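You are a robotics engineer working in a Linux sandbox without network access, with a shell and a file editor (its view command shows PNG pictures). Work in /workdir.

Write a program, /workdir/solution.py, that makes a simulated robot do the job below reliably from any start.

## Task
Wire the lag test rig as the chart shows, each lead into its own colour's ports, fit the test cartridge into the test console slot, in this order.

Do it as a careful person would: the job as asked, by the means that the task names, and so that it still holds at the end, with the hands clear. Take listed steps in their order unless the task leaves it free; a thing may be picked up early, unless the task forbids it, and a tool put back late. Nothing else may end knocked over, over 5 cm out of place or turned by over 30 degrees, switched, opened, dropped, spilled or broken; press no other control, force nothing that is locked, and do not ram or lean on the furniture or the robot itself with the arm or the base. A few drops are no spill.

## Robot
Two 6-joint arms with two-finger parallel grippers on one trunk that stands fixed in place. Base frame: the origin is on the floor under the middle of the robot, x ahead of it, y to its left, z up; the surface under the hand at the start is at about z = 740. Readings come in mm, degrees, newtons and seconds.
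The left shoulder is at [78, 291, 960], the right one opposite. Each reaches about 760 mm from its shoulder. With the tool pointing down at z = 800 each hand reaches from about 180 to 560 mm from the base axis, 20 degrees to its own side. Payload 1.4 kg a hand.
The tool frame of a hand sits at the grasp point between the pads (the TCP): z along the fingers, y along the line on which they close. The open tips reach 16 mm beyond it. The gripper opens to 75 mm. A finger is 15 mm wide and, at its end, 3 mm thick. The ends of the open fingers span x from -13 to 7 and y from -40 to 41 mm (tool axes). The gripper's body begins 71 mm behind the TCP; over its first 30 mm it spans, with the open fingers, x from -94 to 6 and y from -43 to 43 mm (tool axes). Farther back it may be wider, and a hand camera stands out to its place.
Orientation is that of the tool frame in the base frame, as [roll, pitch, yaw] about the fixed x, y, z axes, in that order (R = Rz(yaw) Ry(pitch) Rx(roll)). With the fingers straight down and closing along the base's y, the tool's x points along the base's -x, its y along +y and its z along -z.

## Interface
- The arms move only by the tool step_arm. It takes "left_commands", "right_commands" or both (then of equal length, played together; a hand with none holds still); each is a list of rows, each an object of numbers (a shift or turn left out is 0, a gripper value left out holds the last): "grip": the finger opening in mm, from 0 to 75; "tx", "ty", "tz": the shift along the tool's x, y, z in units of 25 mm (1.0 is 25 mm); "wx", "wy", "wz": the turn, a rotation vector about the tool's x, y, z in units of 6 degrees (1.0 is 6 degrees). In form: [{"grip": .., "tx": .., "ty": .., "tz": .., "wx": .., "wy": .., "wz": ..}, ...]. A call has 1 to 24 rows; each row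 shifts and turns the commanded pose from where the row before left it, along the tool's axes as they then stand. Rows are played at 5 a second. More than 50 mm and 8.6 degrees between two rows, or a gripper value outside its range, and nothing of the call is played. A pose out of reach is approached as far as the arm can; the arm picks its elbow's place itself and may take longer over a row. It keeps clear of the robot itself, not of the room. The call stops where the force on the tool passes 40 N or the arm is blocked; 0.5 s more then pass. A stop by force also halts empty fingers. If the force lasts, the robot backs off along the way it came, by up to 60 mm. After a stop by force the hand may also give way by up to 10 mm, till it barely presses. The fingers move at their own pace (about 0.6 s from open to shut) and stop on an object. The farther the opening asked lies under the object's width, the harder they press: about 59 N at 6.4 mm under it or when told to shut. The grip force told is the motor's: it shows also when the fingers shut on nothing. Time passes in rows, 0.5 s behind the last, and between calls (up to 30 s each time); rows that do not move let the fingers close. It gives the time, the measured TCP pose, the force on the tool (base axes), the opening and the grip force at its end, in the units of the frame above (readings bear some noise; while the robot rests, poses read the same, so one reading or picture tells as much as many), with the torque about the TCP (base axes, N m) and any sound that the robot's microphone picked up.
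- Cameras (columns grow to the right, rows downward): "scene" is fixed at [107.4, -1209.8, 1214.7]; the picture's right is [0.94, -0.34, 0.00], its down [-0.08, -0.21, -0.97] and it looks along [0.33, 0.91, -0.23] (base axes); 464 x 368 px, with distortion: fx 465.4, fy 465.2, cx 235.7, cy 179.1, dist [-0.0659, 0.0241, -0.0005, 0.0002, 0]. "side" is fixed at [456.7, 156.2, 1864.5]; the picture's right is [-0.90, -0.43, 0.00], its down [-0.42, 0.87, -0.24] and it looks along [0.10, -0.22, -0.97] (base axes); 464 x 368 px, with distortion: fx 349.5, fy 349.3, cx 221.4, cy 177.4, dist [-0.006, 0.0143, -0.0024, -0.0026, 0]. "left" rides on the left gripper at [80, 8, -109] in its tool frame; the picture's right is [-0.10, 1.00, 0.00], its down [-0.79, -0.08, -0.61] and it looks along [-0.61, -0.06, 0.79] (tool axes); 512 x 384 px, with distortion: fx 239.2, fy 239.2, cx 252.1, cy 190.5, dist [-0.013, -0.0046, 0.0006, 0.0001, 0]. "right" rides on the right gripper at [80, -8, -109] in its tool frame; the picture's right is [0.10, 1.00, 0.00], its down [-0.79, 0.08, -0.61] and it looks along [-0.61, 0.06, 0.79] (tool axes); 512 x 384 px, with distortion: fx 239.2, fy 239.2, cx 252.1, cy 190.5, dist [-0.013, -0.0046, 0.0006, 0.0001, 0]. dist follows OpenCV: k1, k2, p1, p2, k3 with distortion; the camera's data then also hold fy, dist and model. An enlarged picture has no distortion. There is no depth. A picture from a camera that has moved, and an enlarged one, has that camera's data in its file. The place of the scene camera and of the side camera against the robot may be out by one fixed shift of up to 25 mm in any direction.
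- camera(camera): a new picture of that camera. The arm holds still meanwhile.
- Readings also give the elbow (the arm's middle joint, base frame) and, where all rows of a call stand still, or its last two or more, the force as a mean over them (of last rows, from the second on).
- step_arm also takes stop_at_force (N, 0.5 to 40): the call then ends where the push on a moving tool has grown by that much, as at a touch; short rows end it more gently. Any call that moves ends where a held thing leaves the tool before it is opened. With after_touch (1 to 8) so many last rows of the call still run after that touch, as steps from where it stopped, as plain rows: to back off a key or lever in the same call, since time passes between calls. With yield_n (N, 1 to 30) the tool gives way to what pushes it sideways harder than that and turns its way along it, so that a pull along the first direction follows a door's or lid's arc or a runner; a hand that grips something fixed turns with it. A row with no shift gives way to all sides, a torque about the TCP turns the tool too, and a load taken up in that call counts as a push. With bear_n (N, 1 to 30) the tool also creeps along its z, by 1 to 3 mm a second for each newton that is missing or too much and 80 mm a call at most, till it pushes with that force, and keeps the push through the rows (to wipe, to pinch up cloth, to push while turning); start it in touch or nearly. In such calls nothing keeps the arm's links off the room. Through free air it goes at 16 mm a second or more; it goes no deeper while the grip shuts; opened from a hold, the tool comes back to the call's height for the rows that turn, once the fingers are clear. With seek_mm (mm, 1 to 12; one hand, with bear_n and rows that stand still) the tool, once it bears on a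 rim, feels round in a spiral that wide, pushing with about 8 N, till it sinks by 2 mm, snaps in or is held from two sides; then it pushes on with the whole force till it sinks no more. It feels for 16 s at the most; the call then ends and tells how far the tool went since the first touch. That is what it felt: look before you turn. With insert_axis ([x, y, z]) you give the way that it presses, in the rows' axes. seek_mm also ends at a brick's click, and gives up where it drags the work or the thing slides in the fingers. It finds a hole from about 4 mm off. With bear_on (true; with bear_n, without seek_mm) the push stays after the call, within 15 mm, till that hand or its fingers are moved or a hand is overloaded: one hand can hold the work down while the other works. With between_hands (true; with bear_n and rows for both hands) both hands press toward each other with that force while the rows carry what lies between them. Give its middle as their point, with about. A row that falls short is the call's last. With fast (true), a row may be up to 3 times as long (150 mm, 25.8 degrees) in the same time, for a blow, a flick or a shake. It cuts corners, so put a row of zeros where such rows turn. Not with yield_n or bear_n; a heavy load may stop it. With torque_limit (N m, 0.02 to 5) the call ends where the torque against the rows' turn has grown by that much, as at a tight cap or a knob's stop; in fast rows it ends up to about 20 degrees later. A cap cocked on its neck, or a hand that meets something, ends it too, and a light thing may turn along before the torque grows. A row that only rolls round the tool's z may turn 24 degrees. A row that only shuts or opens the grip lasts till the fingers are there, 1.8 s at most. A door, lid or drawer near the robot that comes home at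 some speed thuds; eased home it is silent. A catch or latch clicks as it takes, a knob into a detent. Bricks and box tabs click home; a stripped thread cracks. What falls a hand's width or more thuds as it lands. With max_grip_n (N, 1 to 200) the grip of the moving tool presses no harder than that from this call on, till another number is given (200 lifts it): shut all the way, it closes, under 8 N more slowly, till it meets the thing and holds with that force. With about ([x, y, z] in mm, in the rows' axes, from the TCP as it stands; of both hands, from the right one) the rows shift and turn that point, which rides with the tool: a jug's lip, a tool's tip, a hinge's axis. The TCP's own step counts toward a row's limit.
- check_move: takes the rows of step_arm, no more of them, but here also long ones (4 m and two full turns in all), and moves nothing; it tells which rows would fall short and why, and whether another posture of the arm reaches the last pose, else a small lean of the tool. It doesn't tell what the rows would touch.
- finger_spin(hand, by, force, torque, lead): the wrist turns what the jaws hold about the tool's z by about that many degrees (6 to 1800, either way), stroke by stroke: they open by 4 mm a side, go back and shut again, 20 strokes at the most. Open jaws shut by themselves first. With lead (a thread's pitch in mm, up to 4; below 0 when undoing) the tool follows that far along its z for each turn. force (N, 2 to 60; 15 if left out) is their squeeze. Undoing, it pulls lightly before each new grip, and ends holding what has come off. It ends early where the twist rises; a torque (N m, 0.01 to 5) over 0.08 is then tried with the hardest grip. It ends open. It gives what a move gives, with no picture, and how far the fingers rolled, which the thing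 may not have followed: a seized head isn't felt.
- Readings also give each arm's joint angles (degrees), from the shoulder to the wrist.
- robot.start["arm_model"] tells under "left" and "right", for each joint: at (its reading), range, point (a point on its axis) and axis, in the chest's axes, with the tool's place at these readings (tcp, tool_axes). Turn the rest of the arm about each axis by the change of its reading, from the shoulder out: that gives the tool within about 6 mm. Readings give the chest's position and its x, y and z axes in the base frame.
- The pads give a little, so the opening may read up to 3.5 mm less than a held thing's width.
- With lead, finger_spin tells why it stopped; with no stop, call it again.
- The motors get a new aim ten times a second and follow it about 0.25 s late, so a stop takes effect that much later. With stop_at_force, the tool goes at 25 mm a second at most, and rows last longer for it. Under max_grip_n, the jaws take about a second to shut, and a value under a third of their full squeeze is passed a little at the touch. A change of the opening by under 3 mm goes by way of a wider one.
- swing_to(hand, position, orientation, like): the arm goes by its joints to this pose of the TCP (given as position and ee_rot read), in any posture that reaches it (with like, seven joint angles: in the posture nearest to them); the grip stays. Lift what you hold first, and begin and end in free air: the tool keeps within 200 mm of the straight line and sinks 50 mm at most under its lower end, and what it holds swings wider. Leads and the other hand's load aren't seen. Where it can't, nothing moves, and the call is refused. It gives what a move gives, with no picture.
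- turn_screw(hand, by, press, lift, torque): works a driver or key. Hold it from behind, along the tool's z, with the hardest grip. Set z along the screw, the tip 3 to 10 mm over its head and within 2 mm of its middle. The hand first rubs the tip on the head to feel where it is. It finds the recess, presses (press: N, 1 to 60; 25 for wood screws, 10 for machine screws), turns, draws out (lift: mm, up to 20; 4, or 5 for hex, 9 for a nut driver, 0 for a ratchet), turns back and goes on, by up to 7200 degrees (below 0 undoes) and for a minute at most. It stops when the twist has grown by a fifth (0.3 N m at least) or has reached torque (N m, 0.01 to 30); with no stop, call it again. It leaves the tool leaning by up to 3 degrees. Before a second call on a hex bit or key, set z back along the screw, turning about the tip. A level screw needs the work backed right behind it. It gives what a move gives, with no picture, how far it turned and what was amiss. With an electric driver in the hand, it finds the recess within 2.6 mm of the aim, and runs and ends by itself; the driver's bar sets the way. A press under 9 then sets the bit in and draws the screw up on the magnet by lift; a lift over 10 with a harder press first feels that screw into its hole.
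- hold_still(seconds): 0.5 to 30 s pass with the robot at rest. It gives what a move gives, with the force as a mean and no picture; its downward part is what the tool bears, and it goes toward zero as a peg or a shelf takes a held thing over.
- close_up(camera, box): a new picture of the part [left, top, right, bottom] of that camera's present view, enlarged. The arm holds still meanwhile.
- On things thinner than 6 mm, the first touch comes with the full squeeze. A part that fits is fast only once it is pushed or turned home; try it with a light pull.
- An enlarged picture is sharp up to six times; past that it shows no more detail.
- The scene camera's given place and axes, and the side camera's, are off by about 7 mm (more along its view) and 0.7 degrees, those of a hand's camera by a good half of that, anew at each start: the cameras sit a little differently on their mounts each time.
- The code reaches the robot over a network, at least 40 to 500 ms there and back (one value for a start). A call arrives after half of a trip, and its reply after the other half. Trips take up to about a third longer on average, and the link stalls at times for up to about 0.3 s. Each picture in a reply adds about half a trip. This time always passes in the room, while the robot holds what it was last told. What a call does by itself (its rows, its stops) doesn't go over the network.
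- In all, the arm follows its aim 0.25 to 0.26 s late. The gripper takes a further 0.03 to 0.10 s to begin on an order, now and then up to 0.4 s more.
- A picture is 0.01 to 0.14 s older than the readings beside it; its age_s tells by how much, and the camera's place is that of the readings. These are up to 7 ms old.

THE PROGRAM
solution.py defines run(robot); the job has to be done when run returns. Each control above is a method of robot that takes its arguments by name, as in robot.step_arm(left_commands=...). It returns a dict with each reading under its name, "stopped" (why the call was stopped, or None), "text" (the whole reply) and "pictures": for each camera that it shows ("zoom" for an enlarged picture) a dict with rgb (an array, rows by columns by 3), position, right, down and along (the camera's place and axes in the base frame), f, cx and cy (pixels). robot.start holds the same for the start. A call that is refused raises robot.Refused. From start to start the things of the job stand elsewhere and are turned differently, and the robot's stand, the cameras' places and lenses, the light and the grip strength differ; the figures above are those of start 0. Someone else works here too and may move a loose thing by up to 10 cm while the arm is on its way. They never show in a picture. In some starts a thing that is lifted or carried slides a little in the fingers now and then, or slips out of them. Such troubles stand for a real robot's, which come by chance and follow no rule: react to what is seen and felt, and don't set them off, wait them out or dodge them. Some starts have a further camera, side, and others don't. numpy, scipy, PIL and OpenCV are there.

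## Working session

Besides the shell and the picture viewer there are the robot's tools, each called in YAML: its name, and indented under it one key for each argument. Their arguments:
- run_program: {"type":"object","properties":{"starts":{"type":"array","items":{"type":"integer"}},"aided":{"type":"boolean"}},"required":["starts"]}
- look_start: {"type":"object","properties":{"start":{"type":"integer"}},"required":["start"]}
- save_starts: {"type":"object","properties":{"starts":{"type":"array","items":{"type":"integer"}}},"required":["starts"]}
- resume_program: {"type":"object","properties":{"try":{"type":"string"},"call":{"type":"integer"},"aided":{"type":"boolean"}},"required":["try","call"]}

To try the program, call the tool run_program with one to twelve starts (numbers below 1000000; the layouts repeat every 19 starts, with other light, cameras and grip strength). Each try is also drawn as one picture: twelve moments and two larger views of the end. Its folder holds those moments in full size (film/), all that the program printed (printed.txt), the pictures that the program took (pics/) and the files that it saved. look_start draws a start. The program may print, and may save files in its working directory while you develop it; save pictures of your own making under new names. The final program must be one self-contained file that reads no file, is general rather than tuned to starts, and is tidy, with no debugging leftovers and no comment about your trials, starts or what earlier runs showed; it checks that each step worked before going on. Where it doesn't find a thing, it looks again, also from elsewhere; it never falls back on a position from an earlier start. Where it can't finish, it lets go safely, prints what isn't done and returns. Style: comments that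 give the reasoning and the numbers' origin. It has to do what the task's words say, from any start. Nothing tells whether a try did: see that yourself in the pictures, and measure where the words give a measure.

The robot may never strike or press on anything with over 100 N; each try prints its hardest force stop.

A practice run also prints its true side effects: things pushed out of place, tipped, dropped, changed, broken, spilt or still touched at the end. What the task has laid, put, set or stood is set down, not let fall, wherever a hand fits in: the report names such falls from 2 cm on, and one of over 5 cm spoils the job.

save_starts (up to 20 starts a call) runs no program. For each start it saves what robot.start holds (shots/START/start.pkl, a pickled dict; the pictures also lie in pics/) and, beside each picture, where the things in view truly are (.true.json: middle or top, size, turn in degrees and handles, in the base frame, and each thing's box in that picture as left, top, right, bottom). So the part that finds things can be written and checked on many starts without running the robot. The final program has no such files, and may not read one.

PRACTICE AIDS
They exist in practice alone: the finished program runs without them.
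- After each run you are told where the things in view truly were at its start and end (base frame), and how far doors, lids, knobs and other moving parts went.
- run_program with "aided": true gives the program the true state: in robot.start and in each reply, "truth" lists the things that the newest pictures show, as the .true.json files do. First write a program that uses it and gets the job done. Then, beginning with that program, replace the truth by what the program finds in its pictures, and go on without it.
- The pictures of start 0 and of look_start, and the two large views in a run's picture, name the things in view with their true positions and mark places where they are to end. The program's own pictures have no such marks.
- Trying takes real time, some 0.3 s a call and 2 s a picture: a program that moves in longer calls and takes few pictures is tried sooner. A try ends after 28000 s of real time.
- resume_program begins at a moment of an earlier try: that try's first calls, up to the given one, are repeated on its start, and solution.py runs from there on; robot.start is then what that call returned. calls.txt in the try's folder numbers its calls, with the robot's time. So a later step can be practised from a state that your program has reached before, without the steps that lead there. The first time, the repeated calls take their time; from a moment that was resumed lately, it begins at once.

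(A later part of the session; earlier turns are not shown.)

```bash
cd /workdir && wc -l src/*.py dev/hooks.py && cat src/a_head.py src/b_arm.py
```

```text
  101 src/a_head.py
  275 src/b_arm.py
  111 src/c_picture.py
  215 src/d_rig.py
   92 src/e_edges.py
   92 src/f_plug.py
   54 src/g_cartridge.py
  154 src/m_job.py
  380 src/n_wire.py
   15 src/z_run.py
   44 dev/hooks.py
 1533 total
"""Wire the lag test rig (seven leads, fourteen plugs), then fit the test cartridge.

The arms' readings are some degrees off, so the program first calibrates both arms on the rig's
own port rings and goes on refining that with every picture of them. Each plug is measured where
it lies, again in the fingers, and is then steered to its hole in enlarged pictures that show pin
and ring together. Lengths are mm, angles degrees, forces N. Sizes of things were measured in
enlarged pictures; where things stand is always found anew.
"""
import collections
import itertools

import cv2
import numpy as np
from scipy import ndimage
from scipy.spatial import ConvexHull

X, Y, Z = np.eye(3)

# ---------------------------------------------------------------------------- the things' sizes
# The rig's frame: origin on the bench under the first port, x into the fronts, y to the left.
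# The ports in the chart's order, with each one's distance to the right of the first.
PORTS = [("yellow", 0), ("white", 36),
         ("yellow", 135), ("white", 169), ("green", 219), ("blue", 253), ("red", 287),
         ("green", 357), ("blue", 391), ("red", 425), ("black", 487), ("purple", 523),
         ("black", 600), ("purple", 636)]
PORT_HEIGHT = 28.0
# Radii at which a port changes colour: hole, metal rim, casing, coloured ring, grey border.
RING_EDGES = np.array([2.3, 2.9, 4.5, 8.3, 9.1])
# Hues with the bench balanced to BENCH_RGB; white and black are told by brightness.
HUES = {"red": 2, "yellow": 49, "green": 128, "blue": 226, "purple": 274}
COLOURS = list(dict(PORTS))
BENCH_RGB = np.array([0.54, 0.50, 0.43], np.float32)


class Failed(Exception):
    """A step did not work; the message says what was seen or felt."""


# ------------------------------------------------------------------------------------- geometry
def rot(vector):
    """Rotation matrix of a rotation vector in degrees."""
    return cv2.Rodrigues(np.radians(np.asarray(vector, float)))[0]


def rotvec(matrix):
    """Rotation vector in degrees; cv2 rounds tiny turns to zero, so those are read off directly."""
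    sine = (matrix - matrix.T)[[2, 0, 1], [1, 2, 0]] / 2
    small = norm(sine) < 1e-3 and np.trace(matrix) > 0
    return np.degrees(sine if small else cv2.Rodrigues(matrix)[0].ravel())


def norm(v):
    return np.linalg.norm(v, axis=-1)


def unit(v):
    return v / np.maximum(norm(v), 1e-9)[..., None]


def wrap(angle):
    return (angle + 180) % 360 - 180


def ramp(value, zero, one):
    """0 at the first limit, 1 at the second, and level beyond them."""
    return np.clip((value - zero) / (one - zero), 0, 1)


def heading(v):
    return np.degrees(np.arctan2(v[1], v[0]))


def level(yaw):
    """The level unit vector with that heading."""
    return np.array([np.cos(np.radians(yaw)), np.sin(np.radians(yaw)), 0.0])


def orthonormal(matrix):
    u, _, v = np.linalg.svd(matrix)
    return u @ v


def hand_axes(pitch, yaw=0.0, roll=0.0):
    """Tool axes with the fingers raised by pitch from straight down toward the heading yaw."""
    return rot(yaw * Z) @ rot(roll * X) @ rot(-pitch * Y) @ np.diag([-1.0, 1.0, -1.0])


def putting(point, target, axes):
    """The hand's pose, with these axes, that puts a point of the tool frame on target."""
    return target - axes @ point, axes


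def grid(origin, axis_a, values_a, axis_b, values_b):
    """Points of a plane: rows run along axis_a, columns along axis_b."""
    return origin + values_a[:, None, None] * axis_a + values_b[None, :, None] * axis_b


def box_corners(low, high):
    return np.array(list(itertools.product(*zip(low, high))), float)


# --------------------------------------------------------------------------------------- an arm
JOINTS = [0, 1, 3, 4, 5, 6]                     # the third of the seven listed joints is a dummy
# Identified from the gap between commanded and read angles, in free air and pressing on the bench.
STIFFNESS = np.radians([80, 80, 80, 10, 10, 10])            # N m per degree
FRICTION = np.array([0.35, 1.3, 1.0, 0.65, 0.6, 0.6])       # degrees of lag before a joint moves
DAMPING = np.array([0, 0, 0, 0.15, 0.15, 0.15])             # s by which the wrist trails the rest
# Identified by comparing the readings with camera poses from pictures: behind the motor each
# joint has some play (degrees) and gives elastically (degrees per N m).
PLAY = np.array([0.14, 0, 0, 0, 0.2, 0.05])
GIVE = np.array([0.06, 0.035, 0.02, 0.2, 0.2, 0.5])
# At rest a joint sticks, and then jumps. The smallest steps come from a kick of one row: the step
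# is KICK_GAIN times what the kick has over KICK, at least LEAST_STEP, give or take STEP_SCATTER.
KICK, KICK_GAIN = np.array([1.0, 2.4, 1.3, 1.3, 1.15, 1.2]), 0.43
LEAST_STEP = np.array([0.1, 0.18, 0.3, 0.2, 0.17, 0.2])
STEP_SCATTER = np.array([0.12, 0.15, 0.25, 0.12, 0.12, 0.2])
ROW_TIME = 0.2
# A finger as convex pieces, by their corners: tool x, distance out from the pad's face, tool z.
# First the pad and the rounded tip behind it, which are exact; then the rest, which is generous.
FINGER = [[(5.2, 0, 13.8), (-5.7, 0, 13.8), (-27.1, 0, -10.8), (5.2, 1, 13.8), (5.2, 4, -20.8)],
          [(5.2, 1.65, 14.75), (5.2, 2.35, 14.65), (5.2, 3.1, 13.6), (5.2, 9.3, -20.8),
           (5.2, 1, 13.8), (5.2, 1, -20.8)],
          [(6, 0, -20), (6, 9.3, -20), (-27, 0, -10), (-27, 8, -10), (6, 0, -71), (6, 25, -52),
           (6, 25, -71), (-94, 0, -52), (-94, 25, -52), (-94, 25, -71)]]


def finger_pieces(gap, pieces=FINGER):
    """Corner points (tool frame) of the convex pieces of both fingers at that opening."""
    return [(np.array(piece) + gap / 2 * Y) * [1, side, 1] for side in (-1, 1) for piece in pieces]


def hand_clearance(points, gap):
    """How far each point (tool frame) lies outside the fingers, the gripper and its camera."""
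    solids = finger_pieces(gap, [FINGER[0] + FINGER[1] + [(-27.1, 6, -10.8), (-5.7, 3, 13.8)], FINGER[2]])
    solids += [box_corners((-94, -48, -101), (6, 48, -68)), box_corners((-90, -40, -190), (35, 40, -101)),
               box_corners((64, -24, -125), (96, 24, -93))]
    planes = [ConvexHull(solid).equations for solid in solids]
    return np.min([(points @ faces[:, :3].T + faces[:, 3]).max(1) for faces in planes], 0)


class Arm:
    """Kinematics and joint-space control of one arm. Poses are true ones unless called read."""

    def __init__(self, robot, side):
        self.robot, self.side, self.sign = robot, side, 1 if side == "left" else -1
        model = robot.start["arm_model"][side]
        chest = np.round(robot.start["chest position"])
        self.zero = np.array(model["at"])[JOINTS]
        self.points = np.array(model["point"])[JOINTS] + chest
        self.axes = unit(np.array(model["axis"])[JOINTS])
        self.tcp = np.array(model["tcp"]) + chest
        self.tool = orthonormal(np.array(model["tool_axes"]).T)
        self.low, self.high = (np.array(model["range"])[JOINTS] + [2, -2]).T
        self.low[2] = 18.0                      # the elbow is straight at 14 and is stopped at 16
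        first = robot.start["pictures"][side]
        self.mount = self.tool.T @ (first["position"] - self.tcp)
        self.mount_axes = self.tool.T @ camera_axes(first)
        # Calibrated errors: joint zeros (6), camera shift (3), camera turn (3), and the error of
        # the TCP in the start pose (3), which is only some mm however wrong the joint zeros are.
        self.errors = np.zeros(15)
        self.start_levers = self.jacobian(self.zero)[:3]
        self.lag = np.array([-FRICTION, FRICTION])          # when last moving down, and up
        self.kick = np.array([KICK, KICK])
        self.command = (self.tcp.copy(), self.tool.copy())
        self.q = self.q_command = self.zero.copy()
        self.way = np.zeros(6)                  # from -1 to 1: on which side the play is taken up
        self.heard, self.in_step = "", True
        self.take(robot.start)

    def forward(self, q):
        """TCP, tool axes, and each joint's axis and a point on it, at the joint angles q."""
        turn, shift, axes, points = np.eye(3), np.zeros(3), [], []
        for axis, point, angle in zip(self.axes, self.points, q - self.zero):
            axes.append(turn @ axis)
            points.append(turn @ point + shift)
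            step = rot(axis * angle)
            shift, turn = shift + turn @ (point - step @ point), turn @ step
        return turn @ self.tcp + shift, turn @ self.tool, np.array(axes), np.array(points)

    def jacobian(self, q, point=np.zeros(3)):
        """Shift of a tool point (mm) and turn of the tool (degrees) per degree of each joint."""
        p, r, axes, points = self.forward(q)
        return np.vstack([np.radians(np.cross(axes, p + r @ point - points)).T, axes.T])

    def inverse(self, p, r, q):
        """Joint angles near q for that pose, or None if it is out of reach."""
        for _ in range(40):
            now, axes = self.forward(q)[:2]
            miss = np.r_[p - now, rotvec(r @ axes.T)]
            if abs(miss).max() < 0.01:
                return q
            j = self.jacobian(q)
            step = np.linalg.solve(j.T @ j + 1e-4 * np.eye(6), j.T @ miss)
            q = np.clip(q + step / max(1, abs(step).max() / 20), self.low - 3, self.high + 6)
        return None

    def weight_torque(self, q):
        """What the motors need to carry the arm; rough link masses (kg) are good enough."""
        p, r, axes, at = self.forward(q)
        masses = [(1.5, (at[1] + at[2]) / 2), (1.0, (at[2] + at[3]) / 2), (0.45, at[4]),
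                  (0.4, at[5]), (0.7, p + r @ [-40, 0, -80])]
        torque = np.zeros(6)
        for n, (mass, centre) in enumerate(masses, 2):
            torque[:n] += (np.cross(centre - at[:n], mass * 9.81e-3 * Z) * axes[:n]).sum(1)
        return torque

    def misreading(self, torque):
        """True minus read joint angles under those motor torques."""
        return self.errors[:6] - PLAY * np.tanh(torque / 0.2) - GIVE * torque

    @property
    def base_shift(self):
        return self.errors[12:] - self.start_levers @ self.errors[:6]

    def motor_torque(self, q):
        lead = self.q_command - q
        pressing = lead - np.clip(lead, -1.3 * FRICTION, 1.3 * FRICTION)
        return self.weight_torque(q) + STIFFNESS * (FRICTION * self.way + pressing)

    def pose(self):
        p, r = self.forward(self.q + self.misreading(self.motor_torque(self.q)))[:2]
        return p + self.base_shift, r

    def where(self, point):
        p, r = self.pose()
        return p + r @ point

    def reaches(self, p, r):
        return self.angles_for(p, r, np.array([0, 30, 95, 40, 90, 0.0])) is not None

    def angles_for(self, p, r, near=None):
        """The readings at which the hand truly has that pose, or None if out of reach."""
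        q = self.inverse(p - self.base_shift, r, self.q if near is None else near)
        if q is None:
            return None
        q = q - self.misreading(self.weight_torque(q))
        return q if np.all((q > self.low) & (q < self.high)) else None

    def take(self, reply):
        self.reply = reply
        # The angles are rounded to 0.1 degrees, which is 0.9 mm at the hand; its position is finer.
        q = np.array(reply[self.side + "_joint angles"])[JOINTS]
        levers = self.jacobian(q)[:3]
        miss = reply[self.side + "_position"] - self.forward(q)[0]
        q = q + levers.T @ np.linalg.solve(levers @ levers.T + 20 * np.eye(3), miss)
        moved, lead = (q - self.q) * (abs(q - self.q) > 0.06), self.q_command - q
        driven = abs(lead) > np.where(moved, 0.6, 1.5) * FRICTION
        self.q, self.way = q, np.where(driven, np.sign(lead), np.clip(self.way + moved / 0.12, -1, 1))
        self.heard += str(reply.get("heard", ""))
        self.gap = reply[self.side + "_finger_gap"]
        self.force = np.array(reply[self.side + "_wrist_force"])

    def play(self, commands, grip=None, rest=2):
        """Command these joint angles, one a row, then let the slow wrist come to rest."""
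        rows, (p, r) = [], self.command
        for q in commands:
            goal, axes = self.forward(np.clip(q, self.low - 1, self.high + 1))[:2]
            shift, turn = goal - p, rotvec(r.T @ axes)
            parts = int(max(norm(shift) / 48, norm(turn) / 8.3)) + 1    # a row's limits
            for _ in range(parts):
                values = np.r_[r.T @ shift / 25, turn / 6] / parts
                rows.append(dict(zip(("tx", "ty", "tz", "wx", "wy", "wz"), map(float, values))))
                r = r @ rot(turn / parts)
            p, self.q_command = goal, np.clip(q, self.low - 1, self.high + 1)
        rows += [{"tx": 0.0} for _ in range(rest)]
        if grip is not None:
            rows[0]["grip"] = float(grip)
        self.command = (p, r)
        for first in range(0, len(rows), 24):
            self.take(self.robot.step_arm(**{self.side + "_commands": rows[first:first + 24]}))
            if self.reply["stopped"] or "out of reach" in self.reply["text"]:
                # The robot then goes on from about where the tool has got to.
                self.q_command, self.command = self.q, self.forward(self.q)[:2]
                self.in_step = False
                log("STOP", self.reply["text"][:1200])  # DEV
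                raise Failed(f"{self.side} arm: {self.reply['stopped'] or 'out of reach'}")

    def get_in_step(self):
        """After a stop, find the commanded pose again: going to and fro, friction cancels out."""
        step, lags = np.where(self.q - self.low > self.high - self.q, -1.0, 1.0), []
        step[1] = -1.0                          # the shoulder goes up first
        start = self.q_command
        for sizes in ((2, 4, 5), (3, 1, 0)):
            self.play([start + size * step for size in sizes], rest=3)
            lags.append(self.q_command - self.q)
        self.q_command = start - np.mean(lags, 0) + self.lag.mean(0)
        log("resync", self.q_command - start)  # DEV
        self.command, self.in_step = self.forward(self.q_command)[:2], True

    def grip(self, opening):
        self.play([], grip=opening, rest=2)

    def pressing(self, point, force, ahead=0.0, eagerness=0.7):
        """The command under which a tool point presses with that force and is about to follow it.

        The wrist is eight times softer than the arm, so a command straight ahead would press askew.
        """
        levers = self.jacobian(self.q, point)
        rates = np.linalg.solve(levers.T @ levers + 0.01 * np.eye(6), levers[:3].T @ unit(force))
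        friction = np.where(rates > 0, self.lag[1], self.lag[0]) * ramp(abs(rates), 0, 0.02)
        load = np.degrees(levers[:3].T @ force) / 1000 / STIFFNESS
        return self.q + ahead * rates + eagerness * friction * [1, 1, 1, 0, 0, 0] + load

    def ease_to(self, command, then=(), rest=1):
        """Change the command by at most 2.5 degrees a row, so that the force changes gently."""
        count = int(abs(command - self.q_command).max() / 2.5) + 2
        self.play(list(np.linspace(self.q_command, command, count)[1:]) + list(then), rest=rest)

    def follow(self, path, grip=None, rest=2):
        """Move the joints along path, leading each by its friction in the way that it goes."""
        commands, before = [], self.q
        lead = np.clip(self.q_command - self.q, *self.lag)
        for q in path:
            step = q - before
            wanted = np.where(step > 0, self.lag[1], self.lag[0])
            lead = np.where(abs(step) > 0.02, wanted, 0.8 * lead)
            commands.append(q + lead + DAMPING * step / ROW_TIME)
            before = q
        start = self.q
        self.play(commands + [path[-1] + lead], grip, rest - 1)
        # A joint that has just slid to rest in free air shows its present friction.
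        slid = ((self.q - start) * np.sign(step) > 0.15) & (abs(step) > 0.02)
        seen = np.clip((self.q_command - self.q) * np.sign(step), 0.3 * FRICTION, 1.5 * FRICTION)
        for joint in np.flatnonzero(slid):
            way = int(step[joint] > 0)
            self.lag[way, joint] += 0.5 * (seen[joint] * np.sign(step[joint]) - self.lag[way, joint])

    def move(self, *poses, grip=None, step=30.0, rest=2):
        """Go through the poses (position, axes) in straight lines, by step mm a row."""
        (p, r), q, path = self.pose(), self.q, []
        for goal, axes in poses:
            turn = rotvec(axes @ r.T)
            parts = int(max(norm(goal - p) / step, norm(turn) / 6)) + 1
            for share in np.arange(1, parts + 1) / parts:
                found = self.angles_for(p + share * (goal - p), rot(share * turn) @ r, q)
                if found is not None:
                    q = found
                    path.append(q)
                elif share == 1 and goal is poses[-1][0]:
                    raise Failed(f"the {self.side} hand cannot reach {np.round(goal)}")
            p, r = goal, axes
        self.follow(path, grip, rest)

    def nudge(self, step):
        """A small step of the joints: by kicks if it is tiny, learning how hard they must be."""
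        start, way = self.q, (step > 0).astype(int)
        if abs(step).max() > 1.5:
            return self.follow([start + step / 2, start + step])
        kick = np.sign(step) * (self.kick[way, range(6)] + abs(step) / KICK_GAIN)
        self.play([start + kick, start + step], rest=0)
        short = (step - (self.q - start)) * np.sign(step)
        self.kick[way, range(6)] = np.clip(self.kick[way, range(6)] + 0.5 * short / KICK_GAIN,
                                           0.3 * KICK, 1.7 * KICK)
        log("   nudge", step, self.q - start, lvl=2)  # DEV

    def settle(self, point, target, axes, tolerance, weights=np.eye(3), tries=6):
        """Nudge till the readings put a tool point on target; weights say which misses matter.

        Every joint that moves adds scatter, so the set of joints that promises most is used.
        """
        for left in range(tries, -1, -1):
            p, r = self.pose()
            miss = np.r_[weights @ (target - p - r @ point), 0.25 * rotvec(axes @ r.T)]
            log("  settle", miss[:3], miss[3:] * 4, lvl=2)  # DEV
            if norm(miss[:3]) < tolerance and norm(miss[3:]) < 0.6 or not left:
                return norm(miss[:3])
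            levers = self.jacobian(self.q, point)
            levers, options = np.vstack([weights @ levers[:3], 0.25 * levers[3:]]), []
            for used in np.array(list(itertools.product((0, 1), repeat=6)))[1:]:
                step = np.linalg.lstsq(levers * used, miss, rcond=1e-6)[0]
                step = used * np.sign(step) * np.maximum(abs(step), LEAST_STEP)
                scatter = levers * (used * STEP_SCATTER + 0.1 * abs(step))
                options.append((norm(miss - levers @ step) ** 2 + (scatter ** 2).sum(), list(step)))
            self.nudge(np.array(min(options)[1]))
```

```bash
cd /workdir && cat src/m_job.py src/z_run.py dev/hooks.py build.py
```

```text
# ------------------------------------------------------------------ getting about at the bench
class Workplace:
    """Both arms, what is known of the things on the bench, and safe ways to move and look."""

    def __init__(self, robot):
        self.robot = robot
        self.left, self.right = Arm(robot, "left"), Arm(robot, "right")
        self.rig = Rig([self.left, self.right])
        self.wired = set()                      # ports whose plug is home
        self.cartridge = None                   # position and heading, where it last stood
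        self.working = self.left                # the one arm that is not parked
        for arm in self.rig.arms:
            self.rig.learn_bench_colour(Picture(robot.start["pictures"][arm.side], arm))

    def look(self, arm):
        return Picture(self.robot.camera(camera=arm.side)["pictures"][arm.side], arm)

    def preview(self, arm):
        """The geometry of the picture that the hand's camera would give now."""
        p, r = arm.forward(arm.q)[:2]
        right, down, along = (r @ arm.mount_axes).T
        return Picture(dict(self.robot.start["pictures"][arm.side], position=p + r @ arm.mount,
                            right=right, down=down, along=along), arm)

    def zoom(self, arm, point, times):
        view = self.preview(arm)
        half = view.size / times / 2
        middle = np.clip(view.project(point), half, view.size - half)
        box = [int(round(v)) for v in np.r_[middle - half, middle + half]]
        return Picture(self.robot.close_up(camera=arm.side, box=box)["pictures"]["zoom"], arm)

    def park(self, arm):
        """Up, then straight ahead of its own shoulder: clear of the other arm and of the shelves."""
        p, r = arm.pose()
        arm.move((np.array([min(p[0], 440), p[1], max(p[2], 900)]), r),
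                 (np.array([280, arm.points[0][1] - 15 * arm.sign, 980]), hand_axes(5)), step=45)

    def use(self, arm):
        if self.working is not arm:
            self.park(self.working)
            self.working = arm

    def travel(self, arm, *poses, grip=None, rest=2):
        """To the poses by way of a height at which the fingertips pass over cartridge and casings."""
        self.use(arm)
        over = [(np.r_[p[:2], self.rig.bench + 105], r) for p, r in (arm.pose(), poses[0])
                if p[2] < self.rig.bench + 100]
        arm.move(*over, *poses, grip=grip, step=35, rest=rest)

    def room(self, p, r, gap):
        """The hand's distance, in that pose, from the rig, the wired plugs and the cartridge."""
        rig = self.rig
        along = rig.local(p)[1] + np.arange(-140.0, 140, 2)
        screen = grid(58 * X, Y, np.arange(-560.0, -320, 20), Z, np.arange(70.0, 241, 10))
        things = [(rig.world(grid(0 * X, Y, along[(along > -680) & (along < 46)], Z, np.array([2, 28, 54.0]))), 0),
                  (rig.world(screen), 0)]
        things += [(rig.port(index) - np.arange(4.0, 42, 2)[:, None] * rig.axes[:, 0], 5) for index in self.wired]
        if self.cartridge is not None:
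            origin, axes = standing(None, self.cartridge)
            things.append((grid(origin, axes[:, 0], np.linspace(-37, 37, 12), Z, np.linspace(8, 58, 8)), 12))
        points = [points.reshape(-1, 3) for points, _ in things]
        radii = np.repeat([radius for _, radius in things], list(map(len, points)))
        return (hand_clearance((np.vstack(points) - p) @ r, gap) - radii).min()

    def face(self, arm, point, distance, yaw=0.0, tilt=18):
        """Bring the camera that far from a point, as steeply over it as the reach allows.

        The point is kept 17 degrees off the fingers' line, in the part of the view they leave free.
        """
        for tilt in range(tilt, 65, 4):
            axes = hand_axes(tilt - 17, yaw)
            pose = putting(arm.mount + distance * rot(-17 * Y) @ Z, point, axes)
            if arm.reaches(*pose) and self.room(*pose, 44) > 10:
                return self.travel(arm, pose, rest=3)
        raise Failed(f"the {arm.side} camera cannot get over {np.round(point)}")

    def nearer(self, point):
        """The arm on that side; about the middle, the one that is at work anyway."""
        return self.left if point[1] + 30 * self.working.sign > 0 else self.right

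    def middle(self, arm):
        """The middle, along the rig, of the seven ports on that arm's side."""
        return -320 + 177 * arm.sign

    def survey(self, arm):
        """Calibrate the arm by looking at the rings in various postures."""
        rig = self.rig
        self.use(arm)
        for x, y, z in [(380, 170, 880), (400, 70, 870), (350, 220, 890), (440, 140, 880)]:
            arm.move((np.array([x, 20 + arm.sign * y, z], float), hand_axes(32)), grip=4, step=45, rest=3)
            picture = self.look(arm)
            seen = rig.sight(picture, search=True)
            log("first", arm.side, seen, rig.pose)  # DEV
            if len(seen) >= 5:
                break
        else:
            raise Failed(f"the {arm.side} camera does not find the rig's ports")
        # Before the fronts, outward from the middle, above the bench, pitch, heading outward.
        for x, y, z, pitch, yaw in [(120, -100, 130, 20, 25), (90, -160, 100, 30, -10),
                                    (190, -40, 200, 15, 0), (90, 60, 120, 22, 10),
                                    (110, 110, 130, 32, -30), (170, 50, 120, 25, -55)]:
            arm.move((rig.world([-x, self.middle(arm) + arm.sign * y, z]),
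                      hand_axes(pitch, arm.sign * yaw)), step=45, rest=3)
            seen = rig.sight(self.look(arm), search=True)
            log("survey", arm.side, seen, rig.pose)  # DEV
        self.see_fingers(arm)

    def see_fingers(self, arm):
        """Fix the camera's place on the hand by the fingertips, seen against the bench."""
        def place(picture, values):
            return picture.from_tool(values[:3]), picture.tool @ rot(values[3] * Z)

        def edges(picture, origin, axes):
            pieces = [origin + piece @ axes.T for piece in finger_pieces(picture.gap, FINGER[:2])]
            points, normals, parts = outline(picture, pieces, 3.0)
            near_tip = (points - origin) @ axes[:, 2] > -9
            return points[near_tip], normals[near_tip], parts[near_tip]

        for y in (0, -60, 60):
            arm.move((self.rig.world([-190, self.middle(arm) + y, 150]), hand_axes(5)), grip=44, step=45, rest=4)
            picture = self.zoom(arm, self.preview(arm).from_tool(5 * Z), 5)
            view = [(picture, np.ones(picture.rgb.shape[:2], np.float32))]
            fit = max((Fit(view, place, edges, [x, y, 0, 0], [3, 3, 3, 1], 2)
                       for x in (-3, 0, 3) for y in (-2, 0, 2)), key=Fit.share)
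            log("fingers", fit.values, fit.share())  # DEV
            if fit.share() > 0.7:
                origin, axes = place(picture, fit.values)
                corners = box_corners((5, -22, -10), (5, 22, 14))[:4]
                self.rig.add(picture, corners, picture.project(origin + corners @ axes.T), 1.0, True)
                log("errors", arm.errors, self.rig.pose)  # DEV
                return
        raise Failed(f"the {arm.side} camera does not make out the fingers")

    def spot_cartridge(self, picture):
        """Note where the cartridge stands, if the picture shows its label."""
        rough = find_label(picture, self.rig.balanced(picture), self.rig.bench)
        if rough is None:
            return False
        fit = Fit([(picture, picture.clear(2))], standing, cartridge_outline, rough, [4, 4, 0.5, 6], 4)
        log("cartridge", self.rig.local(fit.values[:3]), fit.values[3], fit.share(0), fit.share(1))  # DEV
        if fit.share() > 0.5:
            self.cartridge = fit.values
        return fit.share() > 0.5

    def find_cartridge(self):
        """It belongs before the console; failing that, look from other sides and farther round."""
        for x, y, yaw in [(-150, 20, 70), (-150, 20, 0), (-150, 0, -50), (-260, 0, 45), (-150, -120, -60)]:
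            point = self.rig.world([x, y, 45])
            self.face(self.left, point, 270, yaw, 30)
            if self.spot_cartridge(self.zoom(self.left, point, 1.7)):
                return True
        return False


def run(robot):
    place = Workplace(robot)
    wiring = Wiring(place)
    for arm in (place.right, place.left):
        place.survey(arm)
        wiring.take_stock(arm)
    place.find_cartridge()
    order = wiring.order()
    log("ORDER", order, {c: len(v) for c, v in wiring.loose.items()})  # DEV
    for colour in order:
        wiring.wire(colour)
    for arm in (place.right, place.left):  # DEV
        wiring.take_stock(arm)  # DEV
    place.park(place.working)
    print("wired", len(place.wired))
import pickle as _pickle, time as _time, traceback as _tb
np.set_printoptions(precision=2,suppress=True,linewidth=220)
cv2.setNumThreads(1)
LOG={'f':None,'lvl':1,'n':0,'dbg':None}
def log(*a,lvl=1):
    a=[round(float(x),2) if isinstance(x,(float,np.floating)) else x for x in a]
    if LOG['f']: print(f"[{LOG['n']}]",*a,file=LOG['f'],flush=True)
    elif lvl<=LOG['lvl']: print(f"[{LOG['n']}]",*a)
def dbg(name,*a):
    if LOG['dbg']: LOG['dbg'](name,*a)
class _Rec:
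    def __init__(s,robot):
        s.r=robot; s.start=robot.start; s.Refused=robot.Refused; s.f=open('log.pkl','wb'); s.last=robot.start
        _pickle.dump(('start',{},robot.start,None),s.f); LOG['f']=open('log.txt','w')
    def __getattr__(s,n):
        def f(**k):
            r=getattr(s.r,n)(**k); s.last=r; LOG['n']+=1
            _pickle.dump((n,k,r,None),s.f); s.f.flush()
            for key in r:
                if 'sound' in key.lower() or 'heard' in key.lower(): log('SOUND',key,r[key])
            return r
        return f
if 'run' in globals():
    _run=run
    def run(robot):
        t=_time.time()
        try: _run(_Rec(robot))
        finally: log('END real',_time.time()-t,'cpu',_time.process_time())

class _P(_pickle.Pickler):
    def persistent_id(s,o):
        if isinstance(o,type) and globals().get(o.__name__) is o and o.__module__==Failed.__module__: return o.__name__
        if isinstance(o,_Rec): return 'robot'
        if isinstance(o,np.ndarray) and o.size>150000: return 'big'
def ckpt(*state):
    if LOG['f']:
        with open(f"ck_{LOG['n']}.pkl",'wb') as f: _P(f).dump(state)
        log('CKPT')
def restore(robot,path):
    class U(_pickle.Unpickler):
        def persistent_load(s,k): return robot if k=='robot' else None if k=='big' else globals()[k]
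    d=path.rsplit('/',1)[0]
    if robot is not None: robot.start=_pickle.load(open(d+'/log.pkl','rb'))[2] if 'arm_model' not in robot.start or 'left' not in robot.start.get('pictures',{}) else robot.start
    return U(open(path,'rb')).load()
import glob,sys,re
final='--final' in sys.argv
extra=[a for a in sys.argv[1:] if a.endswith('.py')]
src=''.join(open(f).read() for f in sorted(glob.glob('/workdir/src/*.py')))
if final:
    src=''.join(l for l in src.splitlines(True) if not l.rstrip().endswith('# DEV')).rstrip()+'\n'
else:
    src+='\n'+open('/workdir/dev/hooks.py').read()
    for f in extra: src+='\n'+open(f).read()
    open('/workdir/dev/sol.py','w').write(src)
open('/workdir/solution.py','w').write(src)
```

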